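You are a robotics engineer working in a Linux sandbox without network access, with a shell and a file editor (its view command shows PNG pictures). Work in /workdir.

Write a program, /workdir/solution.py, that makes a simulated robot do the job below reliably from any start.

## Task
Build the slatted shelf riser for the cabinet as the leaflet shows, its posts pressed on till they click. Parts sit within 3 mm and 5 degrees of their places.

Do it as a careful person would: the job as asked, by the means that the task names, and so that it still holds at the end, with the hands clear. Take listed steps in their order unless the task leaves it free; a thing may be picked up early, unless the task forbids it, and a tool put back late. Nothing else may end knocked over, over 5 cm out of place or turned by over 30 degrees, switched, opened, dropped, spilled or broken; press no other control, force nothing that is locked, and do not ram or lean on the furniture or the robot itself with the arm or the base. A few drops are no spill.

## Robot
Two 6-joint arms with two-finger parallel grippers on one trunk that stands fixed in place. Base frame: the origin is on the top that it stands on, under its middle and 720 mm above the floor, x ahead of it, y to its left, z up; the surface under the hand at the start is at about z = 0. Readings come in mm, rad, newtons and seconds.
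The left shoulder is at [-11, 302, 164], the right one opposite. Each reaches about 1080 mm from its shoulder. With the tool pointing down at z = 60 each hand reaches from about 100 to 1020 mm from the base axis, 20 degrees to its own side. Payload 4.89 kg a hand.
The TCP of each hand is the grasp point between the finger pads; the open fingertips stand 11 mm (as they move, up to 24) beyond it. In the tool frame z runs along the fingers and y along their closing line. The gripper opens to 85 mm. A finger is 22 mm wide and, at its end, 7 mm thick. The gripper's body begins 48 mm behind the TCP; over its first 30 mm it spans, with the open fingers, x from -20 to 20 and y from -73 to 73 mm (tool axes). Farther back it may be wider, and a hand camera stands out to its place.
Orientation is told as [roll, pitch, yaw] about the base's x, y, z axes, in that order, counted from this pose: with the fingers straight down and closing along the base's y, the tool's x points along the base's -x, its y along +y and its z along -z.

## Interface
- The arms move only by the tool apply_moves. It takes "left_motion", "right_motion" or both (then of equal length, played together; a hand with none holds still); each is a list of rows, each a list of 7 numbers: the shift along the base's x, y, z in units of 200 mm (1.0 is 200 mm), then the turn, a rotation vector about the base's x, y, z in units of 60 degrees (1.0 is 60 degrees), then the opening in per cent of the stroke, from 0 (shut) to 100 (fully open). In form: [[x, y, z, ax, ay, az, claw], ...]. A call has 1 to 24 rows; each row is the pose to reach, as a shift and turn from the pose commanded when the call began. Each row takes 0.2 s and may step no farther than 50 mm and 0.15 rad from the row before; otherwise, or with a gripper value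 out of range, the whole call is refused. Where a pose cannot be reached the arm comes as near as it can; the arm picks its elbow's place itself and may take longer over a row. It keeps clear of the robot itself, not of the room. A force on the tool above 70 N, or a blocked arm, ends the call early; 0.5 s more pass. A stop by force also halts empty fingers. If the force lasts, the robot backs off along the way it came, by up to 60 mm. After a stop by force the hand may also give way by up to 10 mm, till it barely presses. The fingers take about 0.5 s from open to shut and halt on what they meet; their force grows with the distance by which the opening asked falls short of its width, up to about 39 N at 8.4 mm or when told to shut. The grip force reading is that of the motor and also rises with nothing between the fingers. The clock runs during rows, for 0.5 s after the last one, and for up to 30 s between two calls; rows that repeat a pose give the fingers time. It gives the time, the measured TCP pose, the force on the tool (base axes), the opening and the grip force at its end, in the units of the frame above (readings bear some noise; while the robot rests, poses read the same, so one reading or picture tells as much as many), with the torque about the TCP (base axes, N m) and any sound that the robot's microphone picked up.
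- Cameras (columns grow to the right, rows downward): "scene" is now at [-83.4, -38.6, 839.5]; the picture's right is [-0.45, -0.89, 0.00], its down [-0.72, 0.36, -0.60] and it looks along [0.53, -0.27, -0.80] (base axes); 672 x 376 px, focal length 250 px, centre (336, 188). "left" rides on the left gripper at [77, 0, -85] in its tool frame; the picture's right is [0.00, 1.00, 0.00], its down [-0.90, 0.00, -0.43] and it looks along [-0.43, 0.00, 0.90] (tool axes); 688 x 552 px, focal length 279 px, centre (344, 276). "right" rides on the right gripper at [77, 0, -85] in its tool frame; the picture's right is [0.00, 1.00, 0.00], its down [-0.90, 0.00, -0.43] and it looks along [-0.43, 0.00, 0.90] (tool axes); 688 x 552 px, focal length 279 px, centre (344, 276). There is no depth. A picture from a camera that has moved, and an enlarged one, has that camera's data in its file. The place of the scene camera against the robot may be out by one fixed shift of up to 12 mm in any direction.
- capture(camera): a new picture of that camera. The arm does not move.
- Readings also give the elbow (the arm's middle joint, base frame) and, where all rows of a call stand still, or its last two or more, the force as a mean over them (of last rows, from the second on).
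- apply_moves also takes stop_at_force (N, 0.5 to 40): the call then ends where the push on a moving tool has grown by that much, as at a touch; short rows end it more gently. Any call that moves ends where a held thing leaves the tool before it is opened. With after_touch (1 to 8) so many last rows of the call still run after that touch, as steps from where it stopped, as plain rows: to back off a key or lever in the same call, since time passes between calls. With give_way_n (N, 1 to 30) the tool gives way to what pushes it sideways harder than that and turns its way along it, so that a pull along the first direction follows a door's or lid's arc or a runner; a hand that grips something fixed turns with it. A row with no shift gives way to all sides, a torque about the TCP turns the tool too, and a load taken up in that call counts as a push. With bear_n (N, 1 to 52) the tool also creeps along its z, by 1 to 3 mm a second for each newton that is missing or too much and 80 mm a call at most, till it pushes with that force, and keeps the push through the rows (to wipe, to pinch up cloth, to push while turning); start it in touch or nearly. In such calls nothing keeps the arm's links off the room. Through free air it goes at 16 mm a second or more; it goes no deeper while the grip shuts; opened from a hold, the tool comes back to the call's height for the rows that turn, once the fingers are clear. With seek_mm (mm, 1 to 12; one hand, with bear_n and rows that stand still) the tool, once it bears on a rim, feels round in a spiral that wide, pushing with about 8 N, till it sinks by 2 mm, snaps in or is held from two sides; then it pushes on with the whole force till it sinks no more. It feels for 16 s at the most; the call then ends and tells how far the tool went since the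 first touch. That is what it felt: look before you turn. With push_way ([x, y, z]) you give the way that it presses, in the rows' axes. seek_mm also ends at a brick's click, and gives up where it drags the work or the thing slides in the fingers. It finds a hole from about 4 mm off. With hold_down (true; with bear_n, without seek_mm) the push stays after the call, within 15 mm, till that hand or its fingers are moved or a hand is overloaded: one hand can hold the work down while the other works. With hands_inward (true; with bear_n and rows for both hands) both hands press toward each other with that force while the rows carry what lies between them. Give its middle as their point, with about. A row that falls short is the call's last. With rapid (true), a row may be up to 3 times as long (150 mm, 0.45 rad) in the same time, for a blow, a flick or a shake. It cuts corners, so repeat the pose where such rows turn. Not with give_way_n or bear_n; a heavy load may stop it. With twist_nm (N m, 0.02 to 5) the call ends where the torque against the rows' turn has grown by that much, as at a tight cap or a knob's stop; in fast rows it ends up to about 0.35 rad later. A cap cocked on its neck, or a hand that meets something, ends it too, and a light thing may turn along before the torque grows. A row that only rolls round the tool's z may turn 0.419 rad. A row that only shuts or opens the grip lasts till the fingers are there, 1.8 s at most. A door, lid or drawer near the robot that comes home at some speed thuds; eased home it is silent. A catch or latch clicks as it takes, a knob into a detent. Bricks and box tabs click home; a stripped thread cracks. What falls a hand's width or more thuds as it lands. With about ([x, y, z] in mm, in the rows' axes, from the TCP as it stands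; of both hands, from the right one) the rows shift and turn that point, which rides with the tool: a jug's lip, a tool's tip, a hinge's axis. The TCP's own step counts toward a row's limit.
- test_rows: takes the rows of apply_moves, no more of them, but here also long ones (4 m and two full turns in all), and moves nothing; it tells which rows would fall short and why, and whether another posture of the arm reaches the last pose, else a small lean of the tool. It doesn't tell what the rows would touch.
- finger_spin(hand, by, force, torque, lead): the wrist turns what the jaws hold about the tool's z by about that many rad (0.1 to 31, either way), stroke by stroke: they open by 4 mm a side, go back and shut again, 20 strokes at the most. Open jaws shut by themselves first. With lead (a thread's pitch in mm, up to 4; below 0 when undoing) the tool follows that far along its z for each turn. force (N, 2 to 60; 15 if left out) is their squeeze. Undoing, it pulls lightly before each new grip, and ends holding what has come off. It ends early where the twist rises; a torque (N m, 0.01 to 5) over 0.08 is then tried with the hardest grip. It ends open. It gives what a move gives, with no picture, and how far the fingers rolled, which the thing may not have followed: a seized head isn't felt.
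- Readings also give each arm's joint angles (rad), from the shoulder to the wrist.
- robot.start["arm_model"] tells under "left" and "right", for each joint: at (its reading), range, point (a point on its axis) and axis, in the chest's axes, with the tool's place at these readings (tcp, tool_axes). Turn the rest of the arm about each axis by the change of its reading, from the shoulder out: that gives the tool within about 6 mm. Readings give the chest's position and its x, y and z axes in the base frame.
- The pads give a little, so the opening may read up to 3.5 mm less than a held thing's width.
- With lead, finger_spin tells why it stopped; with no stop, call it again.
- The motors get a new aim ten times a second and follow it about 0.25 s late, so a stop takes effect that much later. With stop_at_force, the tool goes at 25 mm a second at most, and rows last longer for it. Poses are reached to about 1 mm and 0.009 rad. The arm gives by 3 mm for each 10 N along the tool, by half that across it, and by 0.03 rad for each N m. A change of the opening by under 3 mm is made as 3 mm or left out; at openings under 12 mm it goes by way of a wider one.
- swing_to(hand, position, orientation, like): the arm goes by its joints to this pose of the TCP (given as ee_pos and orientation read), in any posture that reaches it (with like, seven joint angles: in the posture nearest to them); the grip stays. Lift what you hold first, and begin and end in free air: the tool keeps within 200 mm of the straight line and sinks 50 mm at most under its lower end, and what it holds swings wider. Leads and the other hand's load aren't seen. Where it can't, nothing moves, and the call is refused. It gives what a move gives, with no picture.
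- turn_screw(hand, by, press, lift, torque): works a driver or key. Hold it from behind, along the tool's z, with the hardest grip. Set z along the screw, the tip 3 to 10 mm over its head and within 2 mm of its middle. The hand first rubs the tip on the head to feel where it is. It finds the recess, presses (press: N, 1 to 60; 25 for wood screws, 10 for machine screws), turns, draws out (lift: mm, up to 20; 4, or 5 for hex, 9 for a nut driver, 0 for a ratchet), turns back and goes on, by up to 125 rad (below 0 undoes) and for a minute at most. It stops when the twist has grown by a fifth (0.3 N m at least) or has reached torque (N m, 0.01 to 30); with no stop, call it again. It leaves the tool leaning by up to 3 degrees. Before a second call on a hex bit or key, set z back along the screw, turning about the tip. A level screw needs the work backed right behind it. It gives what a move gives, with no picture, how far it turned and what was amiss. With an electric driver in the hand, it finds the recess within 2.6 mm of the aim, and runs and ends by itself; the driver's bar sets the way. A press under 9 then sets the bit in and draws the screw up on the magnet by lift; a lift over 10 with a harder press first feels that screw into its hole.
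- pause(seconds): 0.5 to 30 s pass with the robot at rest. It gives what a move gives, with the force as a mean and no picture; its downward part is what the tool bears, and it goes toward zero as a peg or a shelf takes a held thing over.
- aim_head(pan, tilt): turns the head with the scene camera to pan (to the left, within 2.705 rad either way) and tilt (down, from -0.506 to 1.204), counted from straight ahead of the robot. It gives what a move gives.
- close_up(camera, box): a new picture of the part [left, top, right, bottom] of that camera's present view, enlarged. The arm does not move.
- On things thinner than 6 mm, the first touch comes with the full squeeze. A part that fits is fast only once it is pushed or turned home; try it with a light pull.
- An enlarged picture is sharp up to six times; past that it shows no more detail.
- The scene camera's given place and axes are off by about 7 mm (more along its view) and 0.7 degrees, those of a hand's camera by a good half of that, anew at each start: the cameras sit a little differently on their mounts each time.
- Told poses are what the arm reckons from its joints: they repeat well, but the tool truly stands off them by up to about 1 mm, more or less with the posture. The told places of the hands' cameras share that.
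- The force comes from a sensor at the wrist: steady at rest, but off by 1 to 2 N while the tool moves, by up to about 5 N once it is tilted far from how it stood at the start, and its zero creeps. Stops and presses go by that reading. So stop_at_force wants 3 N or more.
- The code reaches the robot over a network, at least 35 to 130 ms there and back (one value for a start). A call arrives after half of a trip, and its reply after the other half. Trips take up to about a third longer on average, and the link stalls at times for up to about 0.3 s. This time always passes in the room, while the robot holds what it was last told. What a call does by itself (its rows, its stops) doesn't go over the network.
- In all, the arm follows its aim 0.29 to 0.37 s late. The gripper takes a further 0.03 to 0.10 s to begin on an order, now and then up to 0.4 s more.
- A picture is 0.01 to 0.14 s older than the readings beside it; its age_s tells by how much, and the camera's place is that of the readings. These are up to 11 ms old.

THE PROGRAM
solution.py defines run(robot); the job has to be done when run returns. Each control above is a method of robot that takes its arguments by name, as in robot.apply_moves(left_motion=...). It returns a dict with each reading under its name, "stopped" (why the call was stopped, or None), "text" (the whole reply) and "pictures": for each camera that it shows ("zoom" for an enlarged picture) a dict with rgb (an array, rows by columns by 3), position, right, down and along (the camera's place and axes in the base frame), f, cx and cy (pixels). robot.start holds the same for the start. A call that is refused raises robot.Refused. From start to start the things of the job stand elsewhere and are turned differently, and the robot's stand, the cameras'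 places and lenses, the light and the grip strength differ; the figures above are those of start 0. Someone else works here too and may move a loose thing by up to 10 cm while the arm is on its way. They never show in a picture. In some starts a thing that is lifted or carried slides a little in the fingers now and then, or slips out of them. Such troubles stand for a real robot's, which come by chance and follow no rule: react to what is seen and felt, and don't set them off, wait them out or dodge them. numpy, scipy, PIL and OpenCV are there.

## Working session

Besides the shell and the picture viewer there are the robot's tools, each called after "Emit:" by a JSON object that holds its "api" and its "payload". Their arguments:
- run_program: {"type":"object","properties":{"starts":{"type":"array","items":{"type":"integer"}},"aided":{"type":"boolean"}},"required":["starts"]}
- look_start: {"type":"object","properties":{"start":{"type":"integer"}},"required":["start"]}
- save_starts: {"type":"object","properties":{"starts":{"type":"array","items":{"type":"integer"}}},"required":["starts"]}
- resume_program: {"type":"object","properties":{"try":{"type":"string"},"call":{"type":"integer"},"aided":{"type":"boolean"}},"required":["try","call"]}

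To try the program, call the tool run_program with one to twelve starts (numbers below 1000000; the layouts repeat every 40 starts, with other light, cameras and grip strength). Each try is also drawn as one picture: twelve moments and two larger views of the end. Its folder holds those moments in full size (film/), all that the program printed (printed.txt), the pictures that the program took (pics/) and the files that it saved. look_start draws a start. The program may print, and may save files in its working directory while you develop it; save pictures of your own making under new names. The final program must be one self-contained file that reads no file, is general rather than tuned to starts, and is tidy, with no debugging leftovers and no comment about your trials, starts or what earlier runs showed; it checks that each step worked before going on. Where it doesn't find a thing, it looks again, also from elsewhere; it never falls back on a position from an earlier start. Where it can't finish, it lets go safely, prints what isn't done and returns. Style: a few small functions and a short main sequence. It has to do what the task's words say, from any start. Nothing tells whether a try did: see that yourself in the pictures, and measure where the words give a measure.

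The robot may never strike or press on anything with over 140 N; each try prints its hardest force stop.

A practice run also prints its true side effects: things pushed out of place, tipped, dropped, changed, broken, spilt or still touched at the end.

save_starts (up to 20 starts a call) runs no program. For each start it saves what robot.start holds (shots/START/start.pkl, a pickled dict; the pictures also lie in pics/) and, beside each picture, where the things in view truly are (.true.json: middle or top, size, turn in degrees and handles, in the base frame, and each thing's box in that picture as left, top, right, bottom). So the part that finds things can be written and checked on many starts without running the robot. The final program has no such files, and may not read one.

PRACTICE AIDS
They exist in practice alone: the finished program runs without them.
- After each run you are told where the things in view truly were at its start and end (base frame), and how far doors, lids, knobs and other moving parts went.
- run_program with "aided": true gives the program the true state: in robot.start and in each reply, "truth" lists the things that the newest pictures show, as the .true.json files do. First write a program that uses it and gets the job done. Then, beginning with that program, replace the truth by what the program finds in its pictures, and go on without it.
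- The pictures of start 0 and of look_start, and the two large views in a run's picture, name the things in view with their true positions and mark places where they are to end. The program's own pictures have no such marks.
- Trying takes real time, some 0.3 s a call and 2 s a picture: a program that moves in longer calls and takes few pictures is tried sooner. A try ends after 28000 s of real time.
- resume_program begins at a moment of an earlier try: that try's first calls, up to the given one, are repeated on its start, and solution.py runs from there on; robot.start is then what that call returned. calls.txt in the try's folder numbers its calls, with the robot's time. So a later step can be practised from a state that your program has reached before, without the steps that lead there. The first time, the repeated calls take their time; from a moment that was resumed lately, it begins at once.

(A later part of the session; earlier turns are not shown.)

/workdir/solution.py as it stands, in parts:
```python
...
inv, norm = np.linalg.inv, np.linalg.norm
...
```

Emit:
{"api": "run_program", "payload": {"starts": [167,171,173,174,175,178,182,185,186,196,197,199]}}

```text
start 167: the program ran to its end; ended at 503 s after 384 calls; force stops 0; side effects: none; picture: runs/034_start167/film.png
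truly, at the start (base frame, mm): riser frame middle [235.0, -400.0, 19.0], turned -86.0 degrees; side rail middle [295.0, -710.0, 29.0], turned -95.0 degrees; side rail middle [324.0, -820.0, 22.0], turned -83.0 degrees; slat middle [240.0, -120.0, 19.0], turned 0.0 degrees; slat middle [240.0, -167.0, 19.0], turned 0.0 degrees; slat middle [240.0, -214.0, 19.0], turned 0.0 degrees; corner post middle [190.0, -590.0, 54.0], turned -90.0 degrees; corner post middle [190.0, -650.0, 54.0], turned -90.0 degrees; corner post middle [290.0, -590.0, 54.0], turned -90.0 degrees; corner post middle [290.0, -650.0, 54.0], turned -90.0 degrees; leaflet middle [514.0, -376.0, 133.0], turned -91.0 degrees; parts tray middle [240.0, -680.0, 11.0], turned -90.0 degrees; parts tray middle [240.0, -120.0, 7.0], turned -90.0 degrees
truly, at the end (base frame, mm): riser frame middle [319.0, -387.0, 19.0], turned -91.0 degrees; side rail middle [317.0, -497.0, 124.0], turned -91.0 degrees; side rail middle [321.0, -276.0, 124.0], turned -91.0 degrees; slat middle [240.0, -385.0, 141.0], turned -91.0 degrees; slat middle [279.0, -386.0, 141.0], turned 89.0 degrees; slat middle [319.0, -387.0, 141.0], turned 89.0 degrees; slat middle [360.0, -388.0, 141.0], turned 89.0 degrees; slat middle [399.0, -388.0, 141.0], turned 89.0 degrees; corner post middle [402.0, -499.0, 67.0], turned -91.0 degrees; corner post middle [406.0, -278.0, 67.0], turned -91.0 degrees; corner post middle [231.0, -495.0, 67.0], turned -91.0 degrees; corner post middle [235.0, -275.0, 67.0], turned -91.0 degrees; leaflet middle [514.0, -376.0, 133.0], turned -91.0 degrees; parts tray middle [240.0, -680.0, 11.0], turned -90.0 degrees
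truly, parts that move: spice box back wall turns from 90 (shut) to 0 (open) degrees: -0 at the start, -0 to -0 on the way, -0 at the end; spice box lid turns from 90 (shut) to 0 (open) degrees: 0 at the start, 0 to 0 on the way, 0 at the end; spice box lid flap turns from 90 (shut) to 0 (open) degrees: 0 at the start, 0 to 0 on the way, 0 at the end; spice box front wall turns from 90 (shut) to 0 (open) degrees: -0 at the start, -0 to -0 on the way, -0 at the end; spice box inner wall turns from 90 (shut) to 0 (open) degrees: 0 at the start, 0 to 0 on the way, 0 at the end; spice box left front ear turns from 90 (shut) to 0 (open) degrees: -0 at the start, -0 to -0 on the way, -0 at the end; spice box left lid wing turns from 90 (shut) to 0 (open) degrees: 0 at the start, 0 to 0 on the way, 0 at the end
All parts sit in their places; 4 of the 4 posts clicked home.

start 171: the program ran to its end; ended at 489 s after 310 calls; force stops 0; side effects: none; picture: runs/034_start171/film.png
truly, at the start (base frame, mm): riser frame middle [338.0, -529.0, 19.0], turned -8.0 degrees; side rail middle [347.0, -863.0, 29.0], turned 82.0 degrees; side rail middle [311.0, -919.0, 29.0], turned -88.0 degrees; slat middle [306.0, -173.0, 19.0], turned 0.0 degrees; slat middle [306.0, -220.0, 19.0], turned 0.0 degrees; slat middle [306.0, -267.0, 19.0], turned 0.0 degrees; slat middle [306.0, -314.0, 19.0], turned 0.0 degrees; slat middle [306.0, -361.0, 19.0], turned 0.0 degrees; corner post middle [255.0, -741.0, 54.0], turned -88.0 degrees; corner post middle [257.0, -801.0, 54.0], turned -88.0 degrees; corner post middle [354.0, -737.0, 54.0], turned -88.0 degrees; corner post middle [357.0, -797.0, 54.0], turned -88.0 degrees; parts tray middle [308.0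, -829.0, 11.0], turned -88.0 degrees; yellow t-shirt middle [182.0, 50.0, 22.0], its own corners (two of the hem, then the upper outer ends) [[131.0, 27.0, 3.0], [186.0, 56.0, 2.0], [214.0, -12.0, 1.0], [138.0, 165.0, 1.0]], the middle of its top edge [227.0, 85.0, 2.0], 22% lying open; parts tray middle [306.0, -267.0, 7.0], turned -90.0 degrees; leaflet middle [619.0, -627.0, 133.0], turned -90.0 degrees
truly, at the end (base frame, mm): riser frame middle [385.0, -581.0, 19.0], turned -9.0 degrees; side rail middle [494.0, -598.0, 124.0], turned 171.0 degrees; side rail middle [275.0, -565.0, 124.0], turned -9.0 degrees; slat middle [397.0, -503.0, 141.0], turned -9.0 degrees; slat middle [391.0, -542.0, 141.0], turned -9.0 degrees; slat middle [384.0, -582.0, 141.0], turned -9.0 degrees; slat middle [378.0, -622.0, 141.0], turned -9.0 degrees; slat middle [373.0, -661.0, 141.0], turned -9.0 degrees; corner post middle [481.0, -682.0, 67.0], turned -99.0 degrees; corner post middle [507.0, -513.0, 67.0], turned -99.0 degrees; corner post middle [263.0, -649.0, 67.0], turned -99.0 degrees; corner post middle [288.0, -480.0, 67.0], turned -99.0 degrees; leaflet middle [619.0, -627.0, 133.0], turned -90.0 degrees; parts tray middle [308.0, -829.0, 11.0], turned -88.0 degrees
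All parts sit in their places; 4 of the 4 posts clicked home.

start 173: the program ran to its end; ended at 511 s after 326 calls; force stops 0; side effects: none; picture: runs/034_start173/film.png
truly, at the start (base frame, mm): riser frame middle [290.0, -450.0, 19.0], turned -90.0 degrees; side rail middle [290.0, -765.0, 29.0], turned -90.0 degrees; side rail middle [338.0, -893.0, 24.0], turned 27.0 degrees; slat middle [252.0, -70.0, 19.0], turned 4.0 degrees; slat middle [256.0, -117.0, 19.0], turned 4.0 degrees; slat middle [259.0, -164.0, 19.0], turned 4.0 degrees; slat middle [263.0, -210.0, 19.0], turned 4.0 degrees; slat middle [266.0, -257.0, 19.0], turned 4.0 degrees; corner post middle [240.0, -640.0, 54.0], turned -90.0 degrees; corner post middle [240.0, -700.0, 54.0], turned -90.0 degrees; corner post middle [340.0, -640.0, 54.0], turned -90.0 degrees; corner post middle [340.0, -700.0, 54.0], turned -90.0 degrees; parts tray middle [290.0, -730.0, 11.0], turned -90.0 degrees
truly, at the end (base frame, mm): riser frame middle [356.0, -451.0, 19.0], turned -89.0 degrees; side rail middle [357.0, -561.0, 124.0], turned -89.0 degrees; side rail middle [355.0, -340.0, 124.0], turned 91.0 degrees; slat middle [277.0, -451.0, 141.0], turned -90.0 degrees; slat middle [317.0, -451.0, 141.0], turned -90.0 degrees; slat middle [357.0, -451.0, 141.0], turned -89.0 degrees; slat middle [437.0, -449.0, 141.0], turned -89.0 degrees; slat middle [396.0, -450.0, 141.0], turned -90.0 degrees; corner post middle [443.0, -560.0, 67.0], turned -89.0 degrees; corner post middle [440.0, -339.0, 67.0], turned -89.0 degrees; corner post middle [272.0, -562.0, 67.0], turned -90.0 degrees; corner post middle [269.0, -341.0, 67.0], turned -90.0 degrees; leaflet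 middle [561.0, -478.0, 133.0], turned -88.0 degrees; parts tray middle [290.0, -730.0, 11.0], turned -90.0 degrees
truly, parts that move: spice box left side turns from 90 (shut) to 0 (open) degrees: -0 at the start, -0 to -0 on the way, -0 at the end
Looking again: the slat slipped out.
All parts sit in their places; 4 of the 4 posts clicked home.

start 174: the program ran to its end; ended at 488 s after 304 calls; force stops 0; side effects: none; picture: runs/034_start174/film.png
truly, at the start (base frame, mm): riser frame middle [340.0, -550.0, 19.0], turned -90.0 degrees; side rail middle [316.0, -869.0, 29.0], turned -93.0 degrees; side rail middle [276.0, -994.0, 19.0], turned 87.0 degrees; slat middle [349.0, -159.0, 19.0], turned -4.0 degrees; slat middle [346.0, -206.0, 19.0], turned -4.0 degrees; slat middle [342.0, -252.0, 19.0], turned -4.0 degrees; slat middle [339.0, -299.0, 19.0], turned -4.0 degrees; slat middle [336.0, -346.0, 19.0], turned -4.0 degrees; corner post middle [272.0, -742.0, 54.0], turned -93.0 degrees; corner post middle [270.0, -802.0, 54.0], turned -93.0 degrees; corner post middle [372.0, -747.0, 54.0], turned -93.0 degrees; corner post middle [369.0, -807.0, 54.0], turned -93.0 degrees; parts tray middle [318.0, -834.0, 11.0], turned -93.0 degrees; leaflet middle [604.0, -670.0, 133.0], turned -92.0 degrees; yellow t-shirt middle [182.0, 50.0, 22.0], its own corners (two of the hem, then the upper outer ends) [[131.0, 27.0, 3.0], [186.0, 56.0, 2.0], [214.0, -12.0, 1.0], [138.0, 165.0, 1.0]], the middle of its top edge [227.0, 85.0, 2.0], 22% lying open; parts tray middle [342.0, -252.0, 7.0], turned -94.0 degrees
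truly, at the end (base frame, mm): riser frame middle [378.0, -559.0, 19.0], turned -89.0 degrees; side rail middle [379.0, -670.0, 124.0], turned -89.0 degrees; side rail middle [376.0, -449.0, 124.0], turned -89.0 degrees; slat middle [298.0, -561.0, 141.0], turned -89.0 degrees; slat middle [338.0, -560.0, 141.0], turned -89.0 degrees; slat middle [378.0, -560.0, 141.0], turned -89.0 degrees; slat middle [418.0, -559.0, 141.0], turned -89.0 degrees; slat middle [458.0, -557.0, 141.0], turned -89.0 degrees; corner post middle [465.0, -669.0, 67.0], turned -89.0 degrees; corner post middle [462.0, -448.0, 67.0], turned -89.0 degrees; corner post middle [291.0, -450.0, 67.0], turned -89.0 degrees; leaflet middle [604.0, -670.0, 133.0], turned -92.0 degrees; parts tray middle [318.0, -834.0, 11.0], turned -93.0 degrees
All parts sit in their places; 4 of the 4 posts clicked home.

start 175: the program ran to its end; ended at 535 s after 347 calls; force stops 0; side effects: none; picture: runs/034_start175/film.png
truly, at the start (base frame, mm): riser frame middle [340.0, -450.0, 19.0], turned -90.0 degrees; side rail middle [340.0, -765.0, 29.0], turned -90.0 degrees; side rail middle [405.0, -891.0, 22.0], turned 92.0 degrees; slat middle [323.0, -60.0, 19.0], turned -6.0 degrees; slat middle [318.0, -106.0, 19.0], turned -6.0 degrees; slat middle [314.0, -153.0, 19.0], turned -6.0 degrees; slat middle [309.0, -200.0, 19.0], turned -6.0 degrees; slat middle [305.0, -247.0, 19.0], turned -6.0 degrees; corner post middle [290.0, -640.0, 54.0], turned -90.0 degrees; corner post middle [290.0, -700.0, 54.0], turned -90.0 degrees; corner post middle [390.0, -640.0, 54.0], turned -90.0 degrees; corner post middle [390.0, -700.0, 54.0], turned -90.0 degrees; parts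 tray middle [314.0, -153.0, 7.0], turned -96.0 degrees; parts tray middle [340.0, -730.0, 11.0], turned -90.0 degrees; yellow t-shirt middle [182.0, 150.0, 22.0], its own corners (two of the hem, then the upper outer ends) [[131.0, 127.0, 3.0], [186.0, 156.0, 2.0], [214.0, 88.0, 1.0], [138.0, 265.0, 1.0]], the middle of its top edge [227.0, 185.0, 2.0], 22% lying open
truly, at the end (base frame, mm): riser frame middle [391.0, -458.0, 19.0], turned -89.0 degrees; side rail middle [392.0, -569.0, 124.0], turned -89.0 degrees; side rail middle [390.0, -348.0, 124.0], turned 91.0 degrees; slat middle [312.0, -459.0, 141.0], turned -89.0 degrees; slat middle [391.0, -458.0, 141.0], turned -90.0 degrees; slat middle [351.0, -459.0, 141.0], turned -89.0 degrees; slat middle [431.0, -457.0, 141.0], turned -89.0 degrees; slat middle [471.0, -457.0, 141.0], turned -89.0 degrees; corner post middle [478.0, -568.0, 67.0], turned -90.0 degrees; corner post middle [475.0, -347.0, 67.0], turned -89.0 degrees; leaflet middle [616.0, -506.0, 133.0], turned -86.0 degrees; parts tray middle [340.0, -730.0, 11.0], turned -90.0 degrees; yellow t-shirt middle [182.0, 150.0, 22.0], its own corners (two of the hem, then the upper outer ends) [[131.0, 127.0, 3.0], [186.0, 156.0, 2.0], [214.0, 88.0, 1.0], [138.0, 265.0, 1.0]], the middle of its top edge [227.0, 185.0, 2.0], 22% lying open
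Looking again: the rail slipped out.
Looking again: the slat slipped out.
All parts sit in their places; 4 of the 4 posts clicked home.

start 178: the program ran to its end; ended at 668 s after 451 calls; force stops 0; side effects: none; picture: runs/034_start178/film.png
truly, at the start (base frame, mm): riser frame middle [304.0, -471.0, 19.0], turned 9.0 degrees; side rail middle [277.0, -781.0, 29.0], turned -92.0 degrees; side rail middle [252.0, -889.0, 26.0], turned 32.0 degrees; slat middle [272.0, -83.0, 19.0], turned 5.0 degrees; slat middle [276.0, -130.0, 19.0], turned 5.0 degrees; slat middle [280.0, -177.0, 19.0], turned 5.0 degrees; slat middle [284.0, -224.0, 19.0], turned 5.0 degrees; slat middle [288.0, -271.0, 19.0], turned 5.0 degrees; corner post middle [232.0, -654.0, 54.0], turned -92.0 degrees; corner post middle [230.0, -714.0, 54.0], turned -92.0 degrees; corner post middle [332.0, -658.0, 54.0], turned -92.0 degrees; corner post middle [330.0, -718.0, 54.0], turned -92.0 degrees; leaflet middle [555.0, -435.0, 133.0], turned -90.0 degrees; parts tray middle [280.0, -177.0, 7.0], turned -85.0 degrees; parts tray middle [279.0, -746.0, 11.0], turned -92.0 degrees; yellow t-shirt middle [132.0, 150.0, 22.0], its own corners (two of the hem, then the upper outer ends) [[81.0, 127.0, 3.0], [136.0, 156.0, 2.0], [164.0, 88.0, 1.0], [88.0, 265.0, 1.0]], the middle of its top edge [177.0, 185.0, 2.0], 22% lying open
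truly, at the end (base frame, mm): riser frame middle [351.0, -456.0, 19.0], turned 87.0 degrees; side rail middle [344.0, -566.0, 124.0], turned -93.0 degrees; side rail middle [358.0, -346.0, 124.0], turned 87.0 degrees; slat middle [271.0, -452.0, 141.0], turned 87.0 degrees; slat middle [311.0, -454.0, 141.0], turned 86.0 degrees; slat middle [351.0, -457.0, 141.0], turned 86.0 degrees; slat middle [391.0, -459.0, 141.0], turned 86.0 degrees; slat middle [431.0, -461.0, 141.0], turned 86.0 degrees; corner post middle [430.0, -571.0, 67.0], turned -94.0 degrees; corner post middle [273.0, -340.0, 67.0], turned -94.0 degrees; corner post middle [443.0, -350.0, 67.0], turned -94.0 degrees; corner post middle [260.0, -561.0, 67.0], turned -94.0 degrees; leaflet middle [555.0, -435.0, 133.0], turned -90.0 degrees; parts tray middle [280.0, -177.0, 7.0], turned -85.0 degrees
Looking again: the frame has moved.
All parts sit in their places; 4 of the 4 posts clicked home.

start 182: the program ran to its end; ended at 464 s after 295 calls; force stops 0; side effects: none; picture: runs/034_start182/film.png
truly, at the start (base frame, mm): riser frame middle [331.0, -446.0, 19.0], turned -92.0 degrees; side rail middle [330.0, -719.0, 26.0], turned 176.0 degrees; side rail middle [337.0, -893.0, 22.0], turned -94.0 degrees; slat middle [329.0, -71.0, 19.0], turned -2.0 degrees; slat middle [328.0, -118.0, 19.0], turned -2.0 degrees; slat middle [326.0, -165.0, 19.0], turned -2.0 degrees; slat middle [324.0, -212.0, 19.0], turned -2.0 degrees; slat middle [323.0, -259.0, 19.0], turned -2.0 degrees; corner post middle [290.0, -640.0, 54.0], turned -90.0 degrees; corner post middle [290.0, -700.0, 54.0], turned -90.0 degrees; corner post middle [390.0, -640.0, 54.0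], turned -90.0 degrees; corner post middle [390.0, -700.0, 54.0], turned -90.0 degrees; leaflet middle [613.0, -466.0, 133.0], turned -87.0 degrees; parts tray middle [326.0, -165.0, 7.0], turned -92.0 degrees; parts tray middle [340.0, -730.0, 11.0], turned -90.0 degrees; yellow t-shirt middle [182.0, 150.0, 22.0], its own corners (two of the hem, then the upper outer ends) [[131.0, 127.0, 3.0], [186.0, 156.0, 2.0], [214.0, 88.0, 1.0], [138.0, 265.0, 1.0]], the middle of its top edge [227.0, 185.0, 2.0], 22% lying open
truly, at the end (base frame, mm): riser frame middle [392.0, -447.0, 19.0], turned -91.0 degrees; side rail middle [389.0, -558.0, 124.0], turned 89.0 degrees; side rail middle [395.0, -337.0, 124.0], turned -91.0 degrees; slat middle [313.0, -445.0, 141.0], turned 88.0 degrees; slat middle [353.0, -447.0, 141.0], turned 88.0 degrees; slat middle [393.0, -448.0, 141.0], turned 88.0 degrees; slat middle [433.0, -449.0, 141.0], turned 88.0 degrees; slat middle [473.0, -450.0, 141.0], turned 88.0 degrees; corner post middle [475.0, -560.0, 67.0], turned -92.0 degrees; corner post middle [480.0, -339.0, 67.0], turned -92.0 degrees; corner post middle [304.0, -555.0, 67.0], turned -92.0 degrees; corner post middle [309.0, -334.0, 67.0], turned -91.0 degrees; leaflet middle [613.0, -466.0, 133.0], turned -87.0 degrees; parts tray middle [326.0, -165.0, 7.0], turned -92.0 degrees; yellow t-shirt middle [182.0, 150.0, 22.0], its own corners (two of the hem, then the upper outer ends) [[131.0, 127.0, 3.0], [186.0, 156.0, 2.0], [214.0, 88.0, 1.0], [138.0, 265.0, 1.0]], the middle of its top edge [227.0, 185.0, 2.0], 22% lying open
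All parts sit in their places; 4 of the 4 posts clicked home.

start 185: the program ran to its end; ended at 463 s after 298 calls; force stops 0; side effects: none; picture: runs/034_start185/film.png
truly, at the start (base frame, mm): riser frame middle [340.0, -550.0, 19.0], turned -90.0 degrees; side rail middle [328.0, -865.0, 29.0], turned -89.0 degrees; side rail middle [308.0, -953.0, 25.0], turned 130.0 degrees; slat middle [336.0, -177.0, 19.0], turned -3.0 degrees; slat middle [334.0, -224.0, 19.0], turned -3.0 degrees; slat middle [331.0, -271.0, 19.0], turned -3.0 degrees; slat middle [329.0, -317.0, 19.0], turned -3.0 degrees; slat middle [327.0, -364.0, 19.0], turned -3.0 degrees; corner post middle [277.0, -740.0, 54.0], turned -89.0 degrees; corner post middle [278.0, -800.0, 54.0], turned -89.0 degrees; corner post middle [377.0, -739.0, 54.0], turned -89.0 degrees; corner post middle [378.0, -799.0, 54.0], turned -89.0 degrees; leaflet middle [620.0, -486.0, 133.0], turned -90.0 degrees; parts tray middle [331.0, -271.0, 7.0], turned -93.0 degrees; yellow t-shirt middle [182.0, 50.0, 22.0], its own corners (two of the hem, then the upper outer ends) [[131.0, 27.0, 3.0], [186.0, 56.0, 2.0], [214.0, -12.0, 1.0], [138.0, 165.0, 1.0]], the middle of its top edge [227.0, 85.0, 2.0], 22% lying open
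truly, at the end (base frame, mm): riser frame middle [377.0, -556.0, 19.0], turned -89.0 degrees; side rail middle [378.0, -666.0, 124.0], turned -89.0 degrees; side rail middle [376.0, -445.0, 124.0], turned 91.0 degrees; slat middle [297.0, -556.0, 141.0], turned -89.0 degrees; slat middle [337.0, -556.0, 141.0], turned -89.0 degrees; slat middle [377.0, -556.0, 141.0], turned -89.0 degrees; slat middle [417.0, -554.0, 141.0], turned -89.0 degrees; slat middle [457.0, -554.0, 141.0], turned -89.0 degrees; corner post middle [464.0, -665.0, 67.0], turned -89.0 degrees; corner post middle [461.0, -444.0, 67.0], turned -89.0 degrees; corner post middle [293.0, -667.0, 67.0], turned -90.0 degrees; corner post middle [290.0, -446.0, 67.0], turned -89.0 degrees; leaflet middle [620.0, -486.0, 133.0], turned -90.0 degrees; parts tray middle [328.0, -830.0, 11.0], turned -89.0 degrees
All parts sit in their places; 4 of the 4 posts clicked home.

start 186: the program ran to its end; ended at 488 s after 301 calls; force stops 0; side effects: none; picture: runs/034_start186/film.png
truly, at the start (base frame, mm): riser frame middle [332.0, -450.0, 19.0], turned -83.0 degrees; side rail middle [272.0, -733.0, 14.0], turned -91.0 degrees; side rail middle [426.0, -867.0, 22.0], turned 91.0 degrees; slat middle [324.0, -58.0, 19.0], turned 2.0 degrees; slat middle [325.0, -105.0, 19.0], turned 2.0 degrees; slat middle [327.0, -152.0, 19.0], turned 2.0 degrees; slat middle [328.0, -199.0, 19.0], turned 2.0 degrees; slat middle [330.0, -246.0, 19.0], turned 2.0 degrees; corner post middle [266.0, -644.0, 54.0], turned -89.0 degrees; corner post middle [265.0, -699.0, 55.0], turned -70.0 degrees; corner post middle [366.0, -642.0, 54.0], turned -89.0 degrees; corner post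 middle [367.0, -702.0, 54.0], turned -89.0 degrees; parts tray middle [327.0, -152.0, 7.0], turned -88.0 degrees; leaflet middle [619.0, -428.0, 133.0], turned -86.0 degrees; parts tray middle [318.0, -733.0, 11.0], turned -89.0 degrees; yellow t-shirt middle [182.0, 150.0, 22.0], its own corners (two of the hem, then the upper outer ends) [[131.0, 127.0, 3.0], [186.0, 156.0, 2.0], [214.0, 88.0, 1.0], [138.0, 265.0, 1.0]], the middle of its top edge [227.0, 185.0, 2.0], 22% lying open
truly, at the end (base frame, mm): riser frame middle [387.0, -463.0, 19.0], turned -82.0 degrees; side rail middle [403.0, -572.0, 124.0], turned -82.0 degrees; side rail middle [371.0, -353.0, 124.0], turned -82.0 degrees; slat middle [309.0, -475.0, 141.0], turned -82.0 degrees; slat middle [348.0, -468.0, 141.0], turned -82.0 degrees; slat middle [387.0, -462.0, 141.0], turned -82.0 degrees; slat middle [427.0, -457.0, 141.0], turned -82.0 degrees; slat middle [466.0, -450.0, 141.0], turned -82.0 degrees; corner post middle [487.0, -560.0, 67.0], turned -82.0 degrees; corner post middle [455.0, -341.0, 67.0], turned -82.0 degrees; corner post middle [318.0, -584.0, 67.0], turned -82.0 degrees; corner post middle [286.0, -366.0, 67.0], turned -82.0 degrees; leaflet middle [619.0, -428.0, 133.0], turned -86.0 degrees; parts tray middle [318.0, -733.0, 11.0], turned -89.0 degrees; yellow t-shirt middle [182.0, 150.0, 22.0], its own corners (two of the hem, then the upper outer ends) [[131.0, 127.0, 3.0], [186.0, 156.0, 2.0], [214.0, 88.0, 1.0], [138.0, 265.0, 1.0]], the middle of its top edge [227.0, 185.0, 2.0], 22% lying open
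All parts sit in their places; 4 of the 4 posts clicked home.

start 196: the program ran to its end; ended at 446 s after 287 calls; force stops 0; side effects: none; picture: runs/034_start196/film.png
truly, at the start (base frame, mm): riser frame middle [360.0, -394.0, 19.0], turned 178.0 degrees; side rail middle [303.0, -712.0, 29.0], turned -96.0 degrees; side rail middle [322.0, -819.0, 24.0], turned -66.0 degrees; slat middle [322.0, -38.0, 19.0], turned 4.0 degrees; slat middle [325.0, -85.0, 19.0], turned 4.0 degrees; slat middle [329.0, -132.0, 19.0], turned 4.0 degrees; slat middle [332.0, -179.0, 19.0], turned 4.0 degrees; slat middle [335.0, -226.0, 19.0], turned 4.0 degrees; corner post middle [266.0, -582.0, 54.0], turned -96.0 degrees; corner post middle [260.0, -642.0, 54.0], turned -96.0 degrees; corner post middle [365.0, -592.0, 54.0], turned -96.0 degrees; corner post middle [359.0, -652.0, 54.0], turned -96.0 degrees; parts tray middle [329.0, -132.0, 7.0], turned -86.0 degrees; parts tray middle [306.0, -677.0, 11.0], turned -96.0 degrees
truly, at the end (base frame, mm): riser frame middle [388.0, -430.0, 19.0], turned 178.0 degrees; side rail middle [498.0, -433.0, 124.0], turned -2.0 degrees; side rail middle [278.0, -427.0, 124.0], turned -2.0 degrees; slat middle [391.0, -351.0, 141.0], turned -2.0 degrees; slat middle [390.0, -391.0, 141.0], turned -2.0 degrees; slat middle [389.0, -431.0, 141.0], turned -2.0 degrees; slat middle [388.0, -470.0, 141.0], turned -2.0 degrees; slat middle [386.0, -510.0, 141.0], turned -2.0 degrees; corner post middle [500.0, -347.0, 67.0], turned -91.0 degrees; corner post middle [279.0, -341.0, 67.0], turned -92.0 degrees; leaflet middle [616.0, -410.0, 133.0], turned -94.0 degrees; parts tray middle [306.0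, -677.0, 11.0], turned -96.0 degrees; yellow t-shirt middle [182.0, 200.0, 22.0], its own corners (two of the hem, then the upper outer ends) [[131.0, 177.0, 3.0], [186.0, 206.0, 2.0], [214.0, 138.0, 1.0], [138.0, 315.0, 1.0]], the middle of its top edge [227.0, 235.0, 2.0], 22% lying open
All parts sit in their places; 4 of the 4 posts clicked home.

start 197: the program ran to its end; ended at 531 s after 341 calls; force stops 0; side effects: none; picture: runs/034_start197/film.png
truly, at the start (base frame, mm): riser frame middle [340.0, -450.0, 19.0], turned -90.0 degrees; side rail middle [332.0, -742.0, 14.0], turned -77.0 degrees; side rail middle [407.0, -876.0, 21.0], turned 97.0 degrees; slat middle [342.0, -85.0, 19.0], turned -2.0 degrees; slat middle [341.0, -132.0, 19.0], turned -2.0 degrees; slat middle [339.0, -179.0, 19.0], turned -2.0 degrees; slat middle [338.0, -226.0, 19.0], turned -2.0 degrees; slat middle [336.0, -273.0, 19.0], turned -2.0 degrees; corner post middle [280.0, -657.0, 54.0], turned -83.0 degrees; corner post middle [287.0, -716.0, 54.0], turned -80.0 degrees; corner post middle [379.0, -645.0, 54.0], turned -83.0 degrees; corner post middle [386.0, -704.0, 54.0], turned -83.0 degrees; parts tray middle [339.0, -179.0, 7.0], turned -92.0 degrees; parts tray middle [340.0, -740.0, 11.0], turned -83.0 degrees; yellow t-shirt middle [182.0, 150.0, 22.0], its own corners (two of the hem, then the upper outer ends) [[131.0, 127.0, 3.0], [186.0, 156.0, 2.0], [214.0, 88.0, 1.0], [138.0, 265.0, 1.0]], the middle of its top edge [227.0, 185.0, 2.0], 22% lying open
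truly, at the end (base frame, mm): riser frame middle [390.0, -456.0, 19.0], turned -90.0 degrees; side rail middle [391.0, -566.0, 124.0], turned -90.0 degrees; side rail middle [389.0, -345.0, 124.0], turned -89.0 degrees; slat middle [311.0, -457.0, 141.0], turned -90.0 degrees; slat middle [351.0, -457.0, 141.0], turned -90.0 degrees; slat middle [430.0, -456.0, 141.0], turned -89.0 degrees; slat middle [390.0, -456.0, 141.0], turned -90.0 degrees; slat middle [470.0, -455.0, 141.0], turned -90.0 degrees; corner post middle [476.0, -565.0, 67.0], turned -90.0 degrees; corner post middle [474.0, -345.0, 67.0], turned -90.0 degrees; corner post middle [305.0, -567.0, 67.0], turned -90.0 degrees; corner post middle [303.0, -346.0, 67.0], turned -90.0 degrees; leaflet middle [628.0, -460.0, 133.0], turned -90.0 degrees; parts tray middle [340.0, -740.0, 11.0], turned -83.0 degrees; yellow t-shirt middle [182.0, 150.0, 22.0], its own corners (two of the hem, then the upper outer ends) [[131.0, 127.0, 3.0], [186.0, 156.0, 2.0], [214.0, 88.0, 1.0], [138.0, 265.0, 1.0]], the middle of its top edge [227.0, 185.0, 2.0], 22% lying open
Looking again: the slat slipped out.
All parts sit in their places; 4 of the 4 posts clicked home.

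start 199: the program ran to its end; ended at 495 s after 307 calls; force stops 0; side effects: none; picture: runs/034_start199/film.png
truly, at the start (base frame, mm): riser frame middle [283.0, -406.0, 19.0], turned -97.0 degrees; side rail middle [260.0, -724.0, 29.0], turned -87.0 degrees; side rail middle [308.0, -841.0, 13.0], turned 98.0 degrees; slat middle [280.0, -26.0, 19.0], turned -3.0 degrees; slat middle [278.0, -73.0, 19.0], turned -3.0 degrees; slat middle [276.0, -120.0, 19.0], turned -3.0 degrees; slat middle [273.0, -167.0, 19.0], turned -3.0 degrees; slat middle [271.0, -214.0, 19.0], turned -3.0 degrees; corner post middle [204.0, -601.0, 54.0], turned -87.0 degrees; corner post middle [207.0, -661.0, 54.0], turned -87.0 degrees; corner post middle [304.0, -597.0, 54.0], turned -87.0 degrees; corner post middle [307.0, -657.0, 54.0], turned -87.0 degrees; parts tray middle [258.0, -689.0, 11.0], turned -87.0 degrees; parts tray middle [276.0, -120.0, 7.0], turned -93.0 degrees; leaflet middle [558.0, -340.0, 133.0], turned -90.0 degrees
truly, at the end (base frame, mm): riser frame middle [354.0, -392.0, 19.0], turned -91.0 degrees; side rail middle [353.0, -503.0, 124.0], turned -91.0 degrees; side rail middle [355.0, -282.0, 124.0], turned -91.0 degrees; slat middle [274.0, -392.0, 141.0], turned 89.0 degrees; slat middle [314.0, -392.0, 141.0], turned 89.0 degrees; slat middle [354.0, -393.0, 141.0], turned 90.0 degrees; slat middle [393.0, -394.0, 141.0], turned 89.0 degrees; slat middle [433.0, -393.0, 141.0], turned 89.0 degrees; corner post middle [438.0, -504.0, 67.0], turned -91.0 degrees; corner post middle [441.0, -283.0, 67.0], turned -91.0 degrees; corner post middle [270.0, -281.0, 67.0], turned -91.0 degrees; leaflet middle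 [558.0, -340.0, 133.0], turned -90.0 degrees; parts tray middle [276.0, -120.0, 7.0], turned -93.0 degrees; yellow t-shirt middle [132.0, 200.0, 22.0], its own corners (two of the hem, then the upper outer ends) [[81.0, 177.0, 3.0], [136.0, 206.0, 2.0], [164.0, 138.0, 1.0], [88.0, 315.0, 1.0]], the middle of its top edge [177.0, 235.0, 2.0], 22% lying open
All parts sit in their places; 4 of the 4 posts clicked home.
```

```bash
cd /workdir; cmp solution.py runs/034_start178/solution.py && echo same; grep -n "log(\|record(\|imwrite\|open(\|#dev\|truth" solution.py; wc -l solution.py; python3 - <<'EOF'
import numpy as np
from PIL import Image
im=Image.open('/workdir/runs/034_start178/film.png'); print(im.size); im.thumbnail((1300,1300)); im.save('/tmp/o.png')
# true end places of the most skewed tries against the seats (frame x, y, yaw; rails; slats; posts)
ends={171:((385,-581,-9),[(494,-598),(275,-565)],[(397,-503),(391,-542),(384,-582),(378,-622),(373,-661)],[(481,-682),(507,-513),(263,-649),(288,-480)]),
178:((351,-456,87),[(344,-566),(358,-346)],[(271,-452),(311,-454),(351,-457),(391,-459),(431,-461)],[(430,-571),(273,-340),(443,-350),(260,-561)]),
186:((387,-463,-82),[(403,-572),(371,-353)],[(309,-475),(348,-468),(387,-462),(427,-457),(466,-450)],[(487,-560),(455,-341),(318,-584),(286,-366)]),
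182:((392,-447,-91),[(389,-558),(395,-337)],[(313,-445),(353,-447),(393,-448),(433,-449),(473,-450)],[(475,-560),(480,-339),(304,-555),(309,-334)])}
seats=[[(a*110.5,0) for a in(-1,1)],[(0,y) for y in(-80,-40,0,40,80)],[(a*110.5,b*85.5) for a in(-1,1) for b in(-1,1)]]
for k,((x,y,t),*groups) in ends.items():
    c,s=np.cos(np.radians(t)),np.sin(np.radians(t))
    print(k,[round(max(np.linalg.norm(np.array(S)-(np.array(p)-(x,y))@np.array([[c,-s],[s,c]]),axis=1).min() for p in g),1) for g,S in zip(groups,seats)])
EOF
```

```text
same
279:    r, g, b = np.log(view.rgb + 8).transpose(2, 0, 1)
1233 solution.py
(1280, 1000)
171 [np.float64(1.5), np.float64(1.7), np.float64(1.4)]
178 [np.float64(1.3), np.float64(1.0), np.float64(2.0)]
186 [np.float64(0.8), np.float64(1.9), np.float64(1.5)]
182 [np.float64(1.2), np.float64(1.9), np.float64(1.2)]
```

View /tmp/o.png

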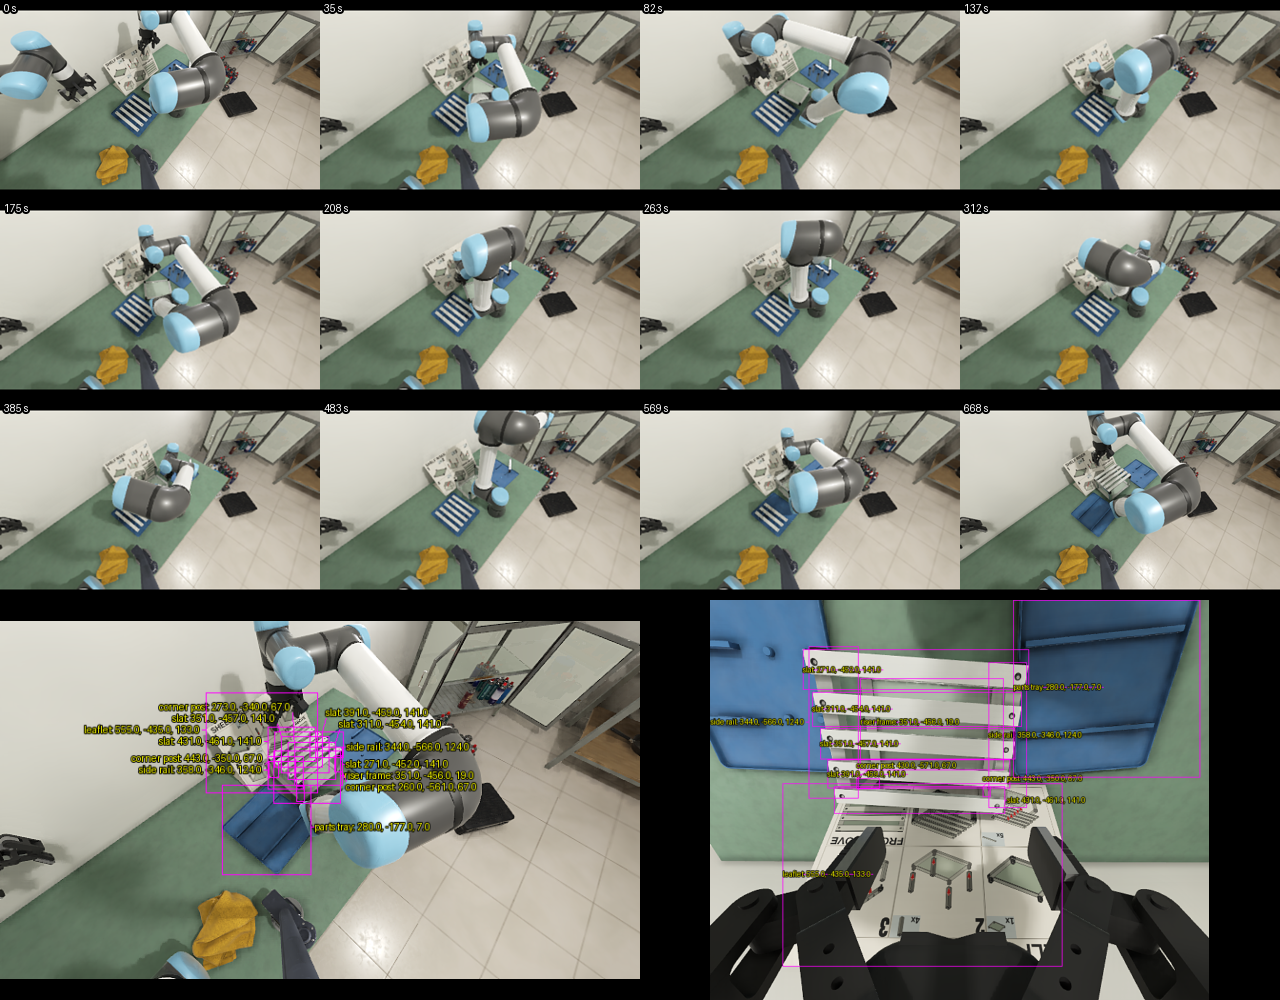

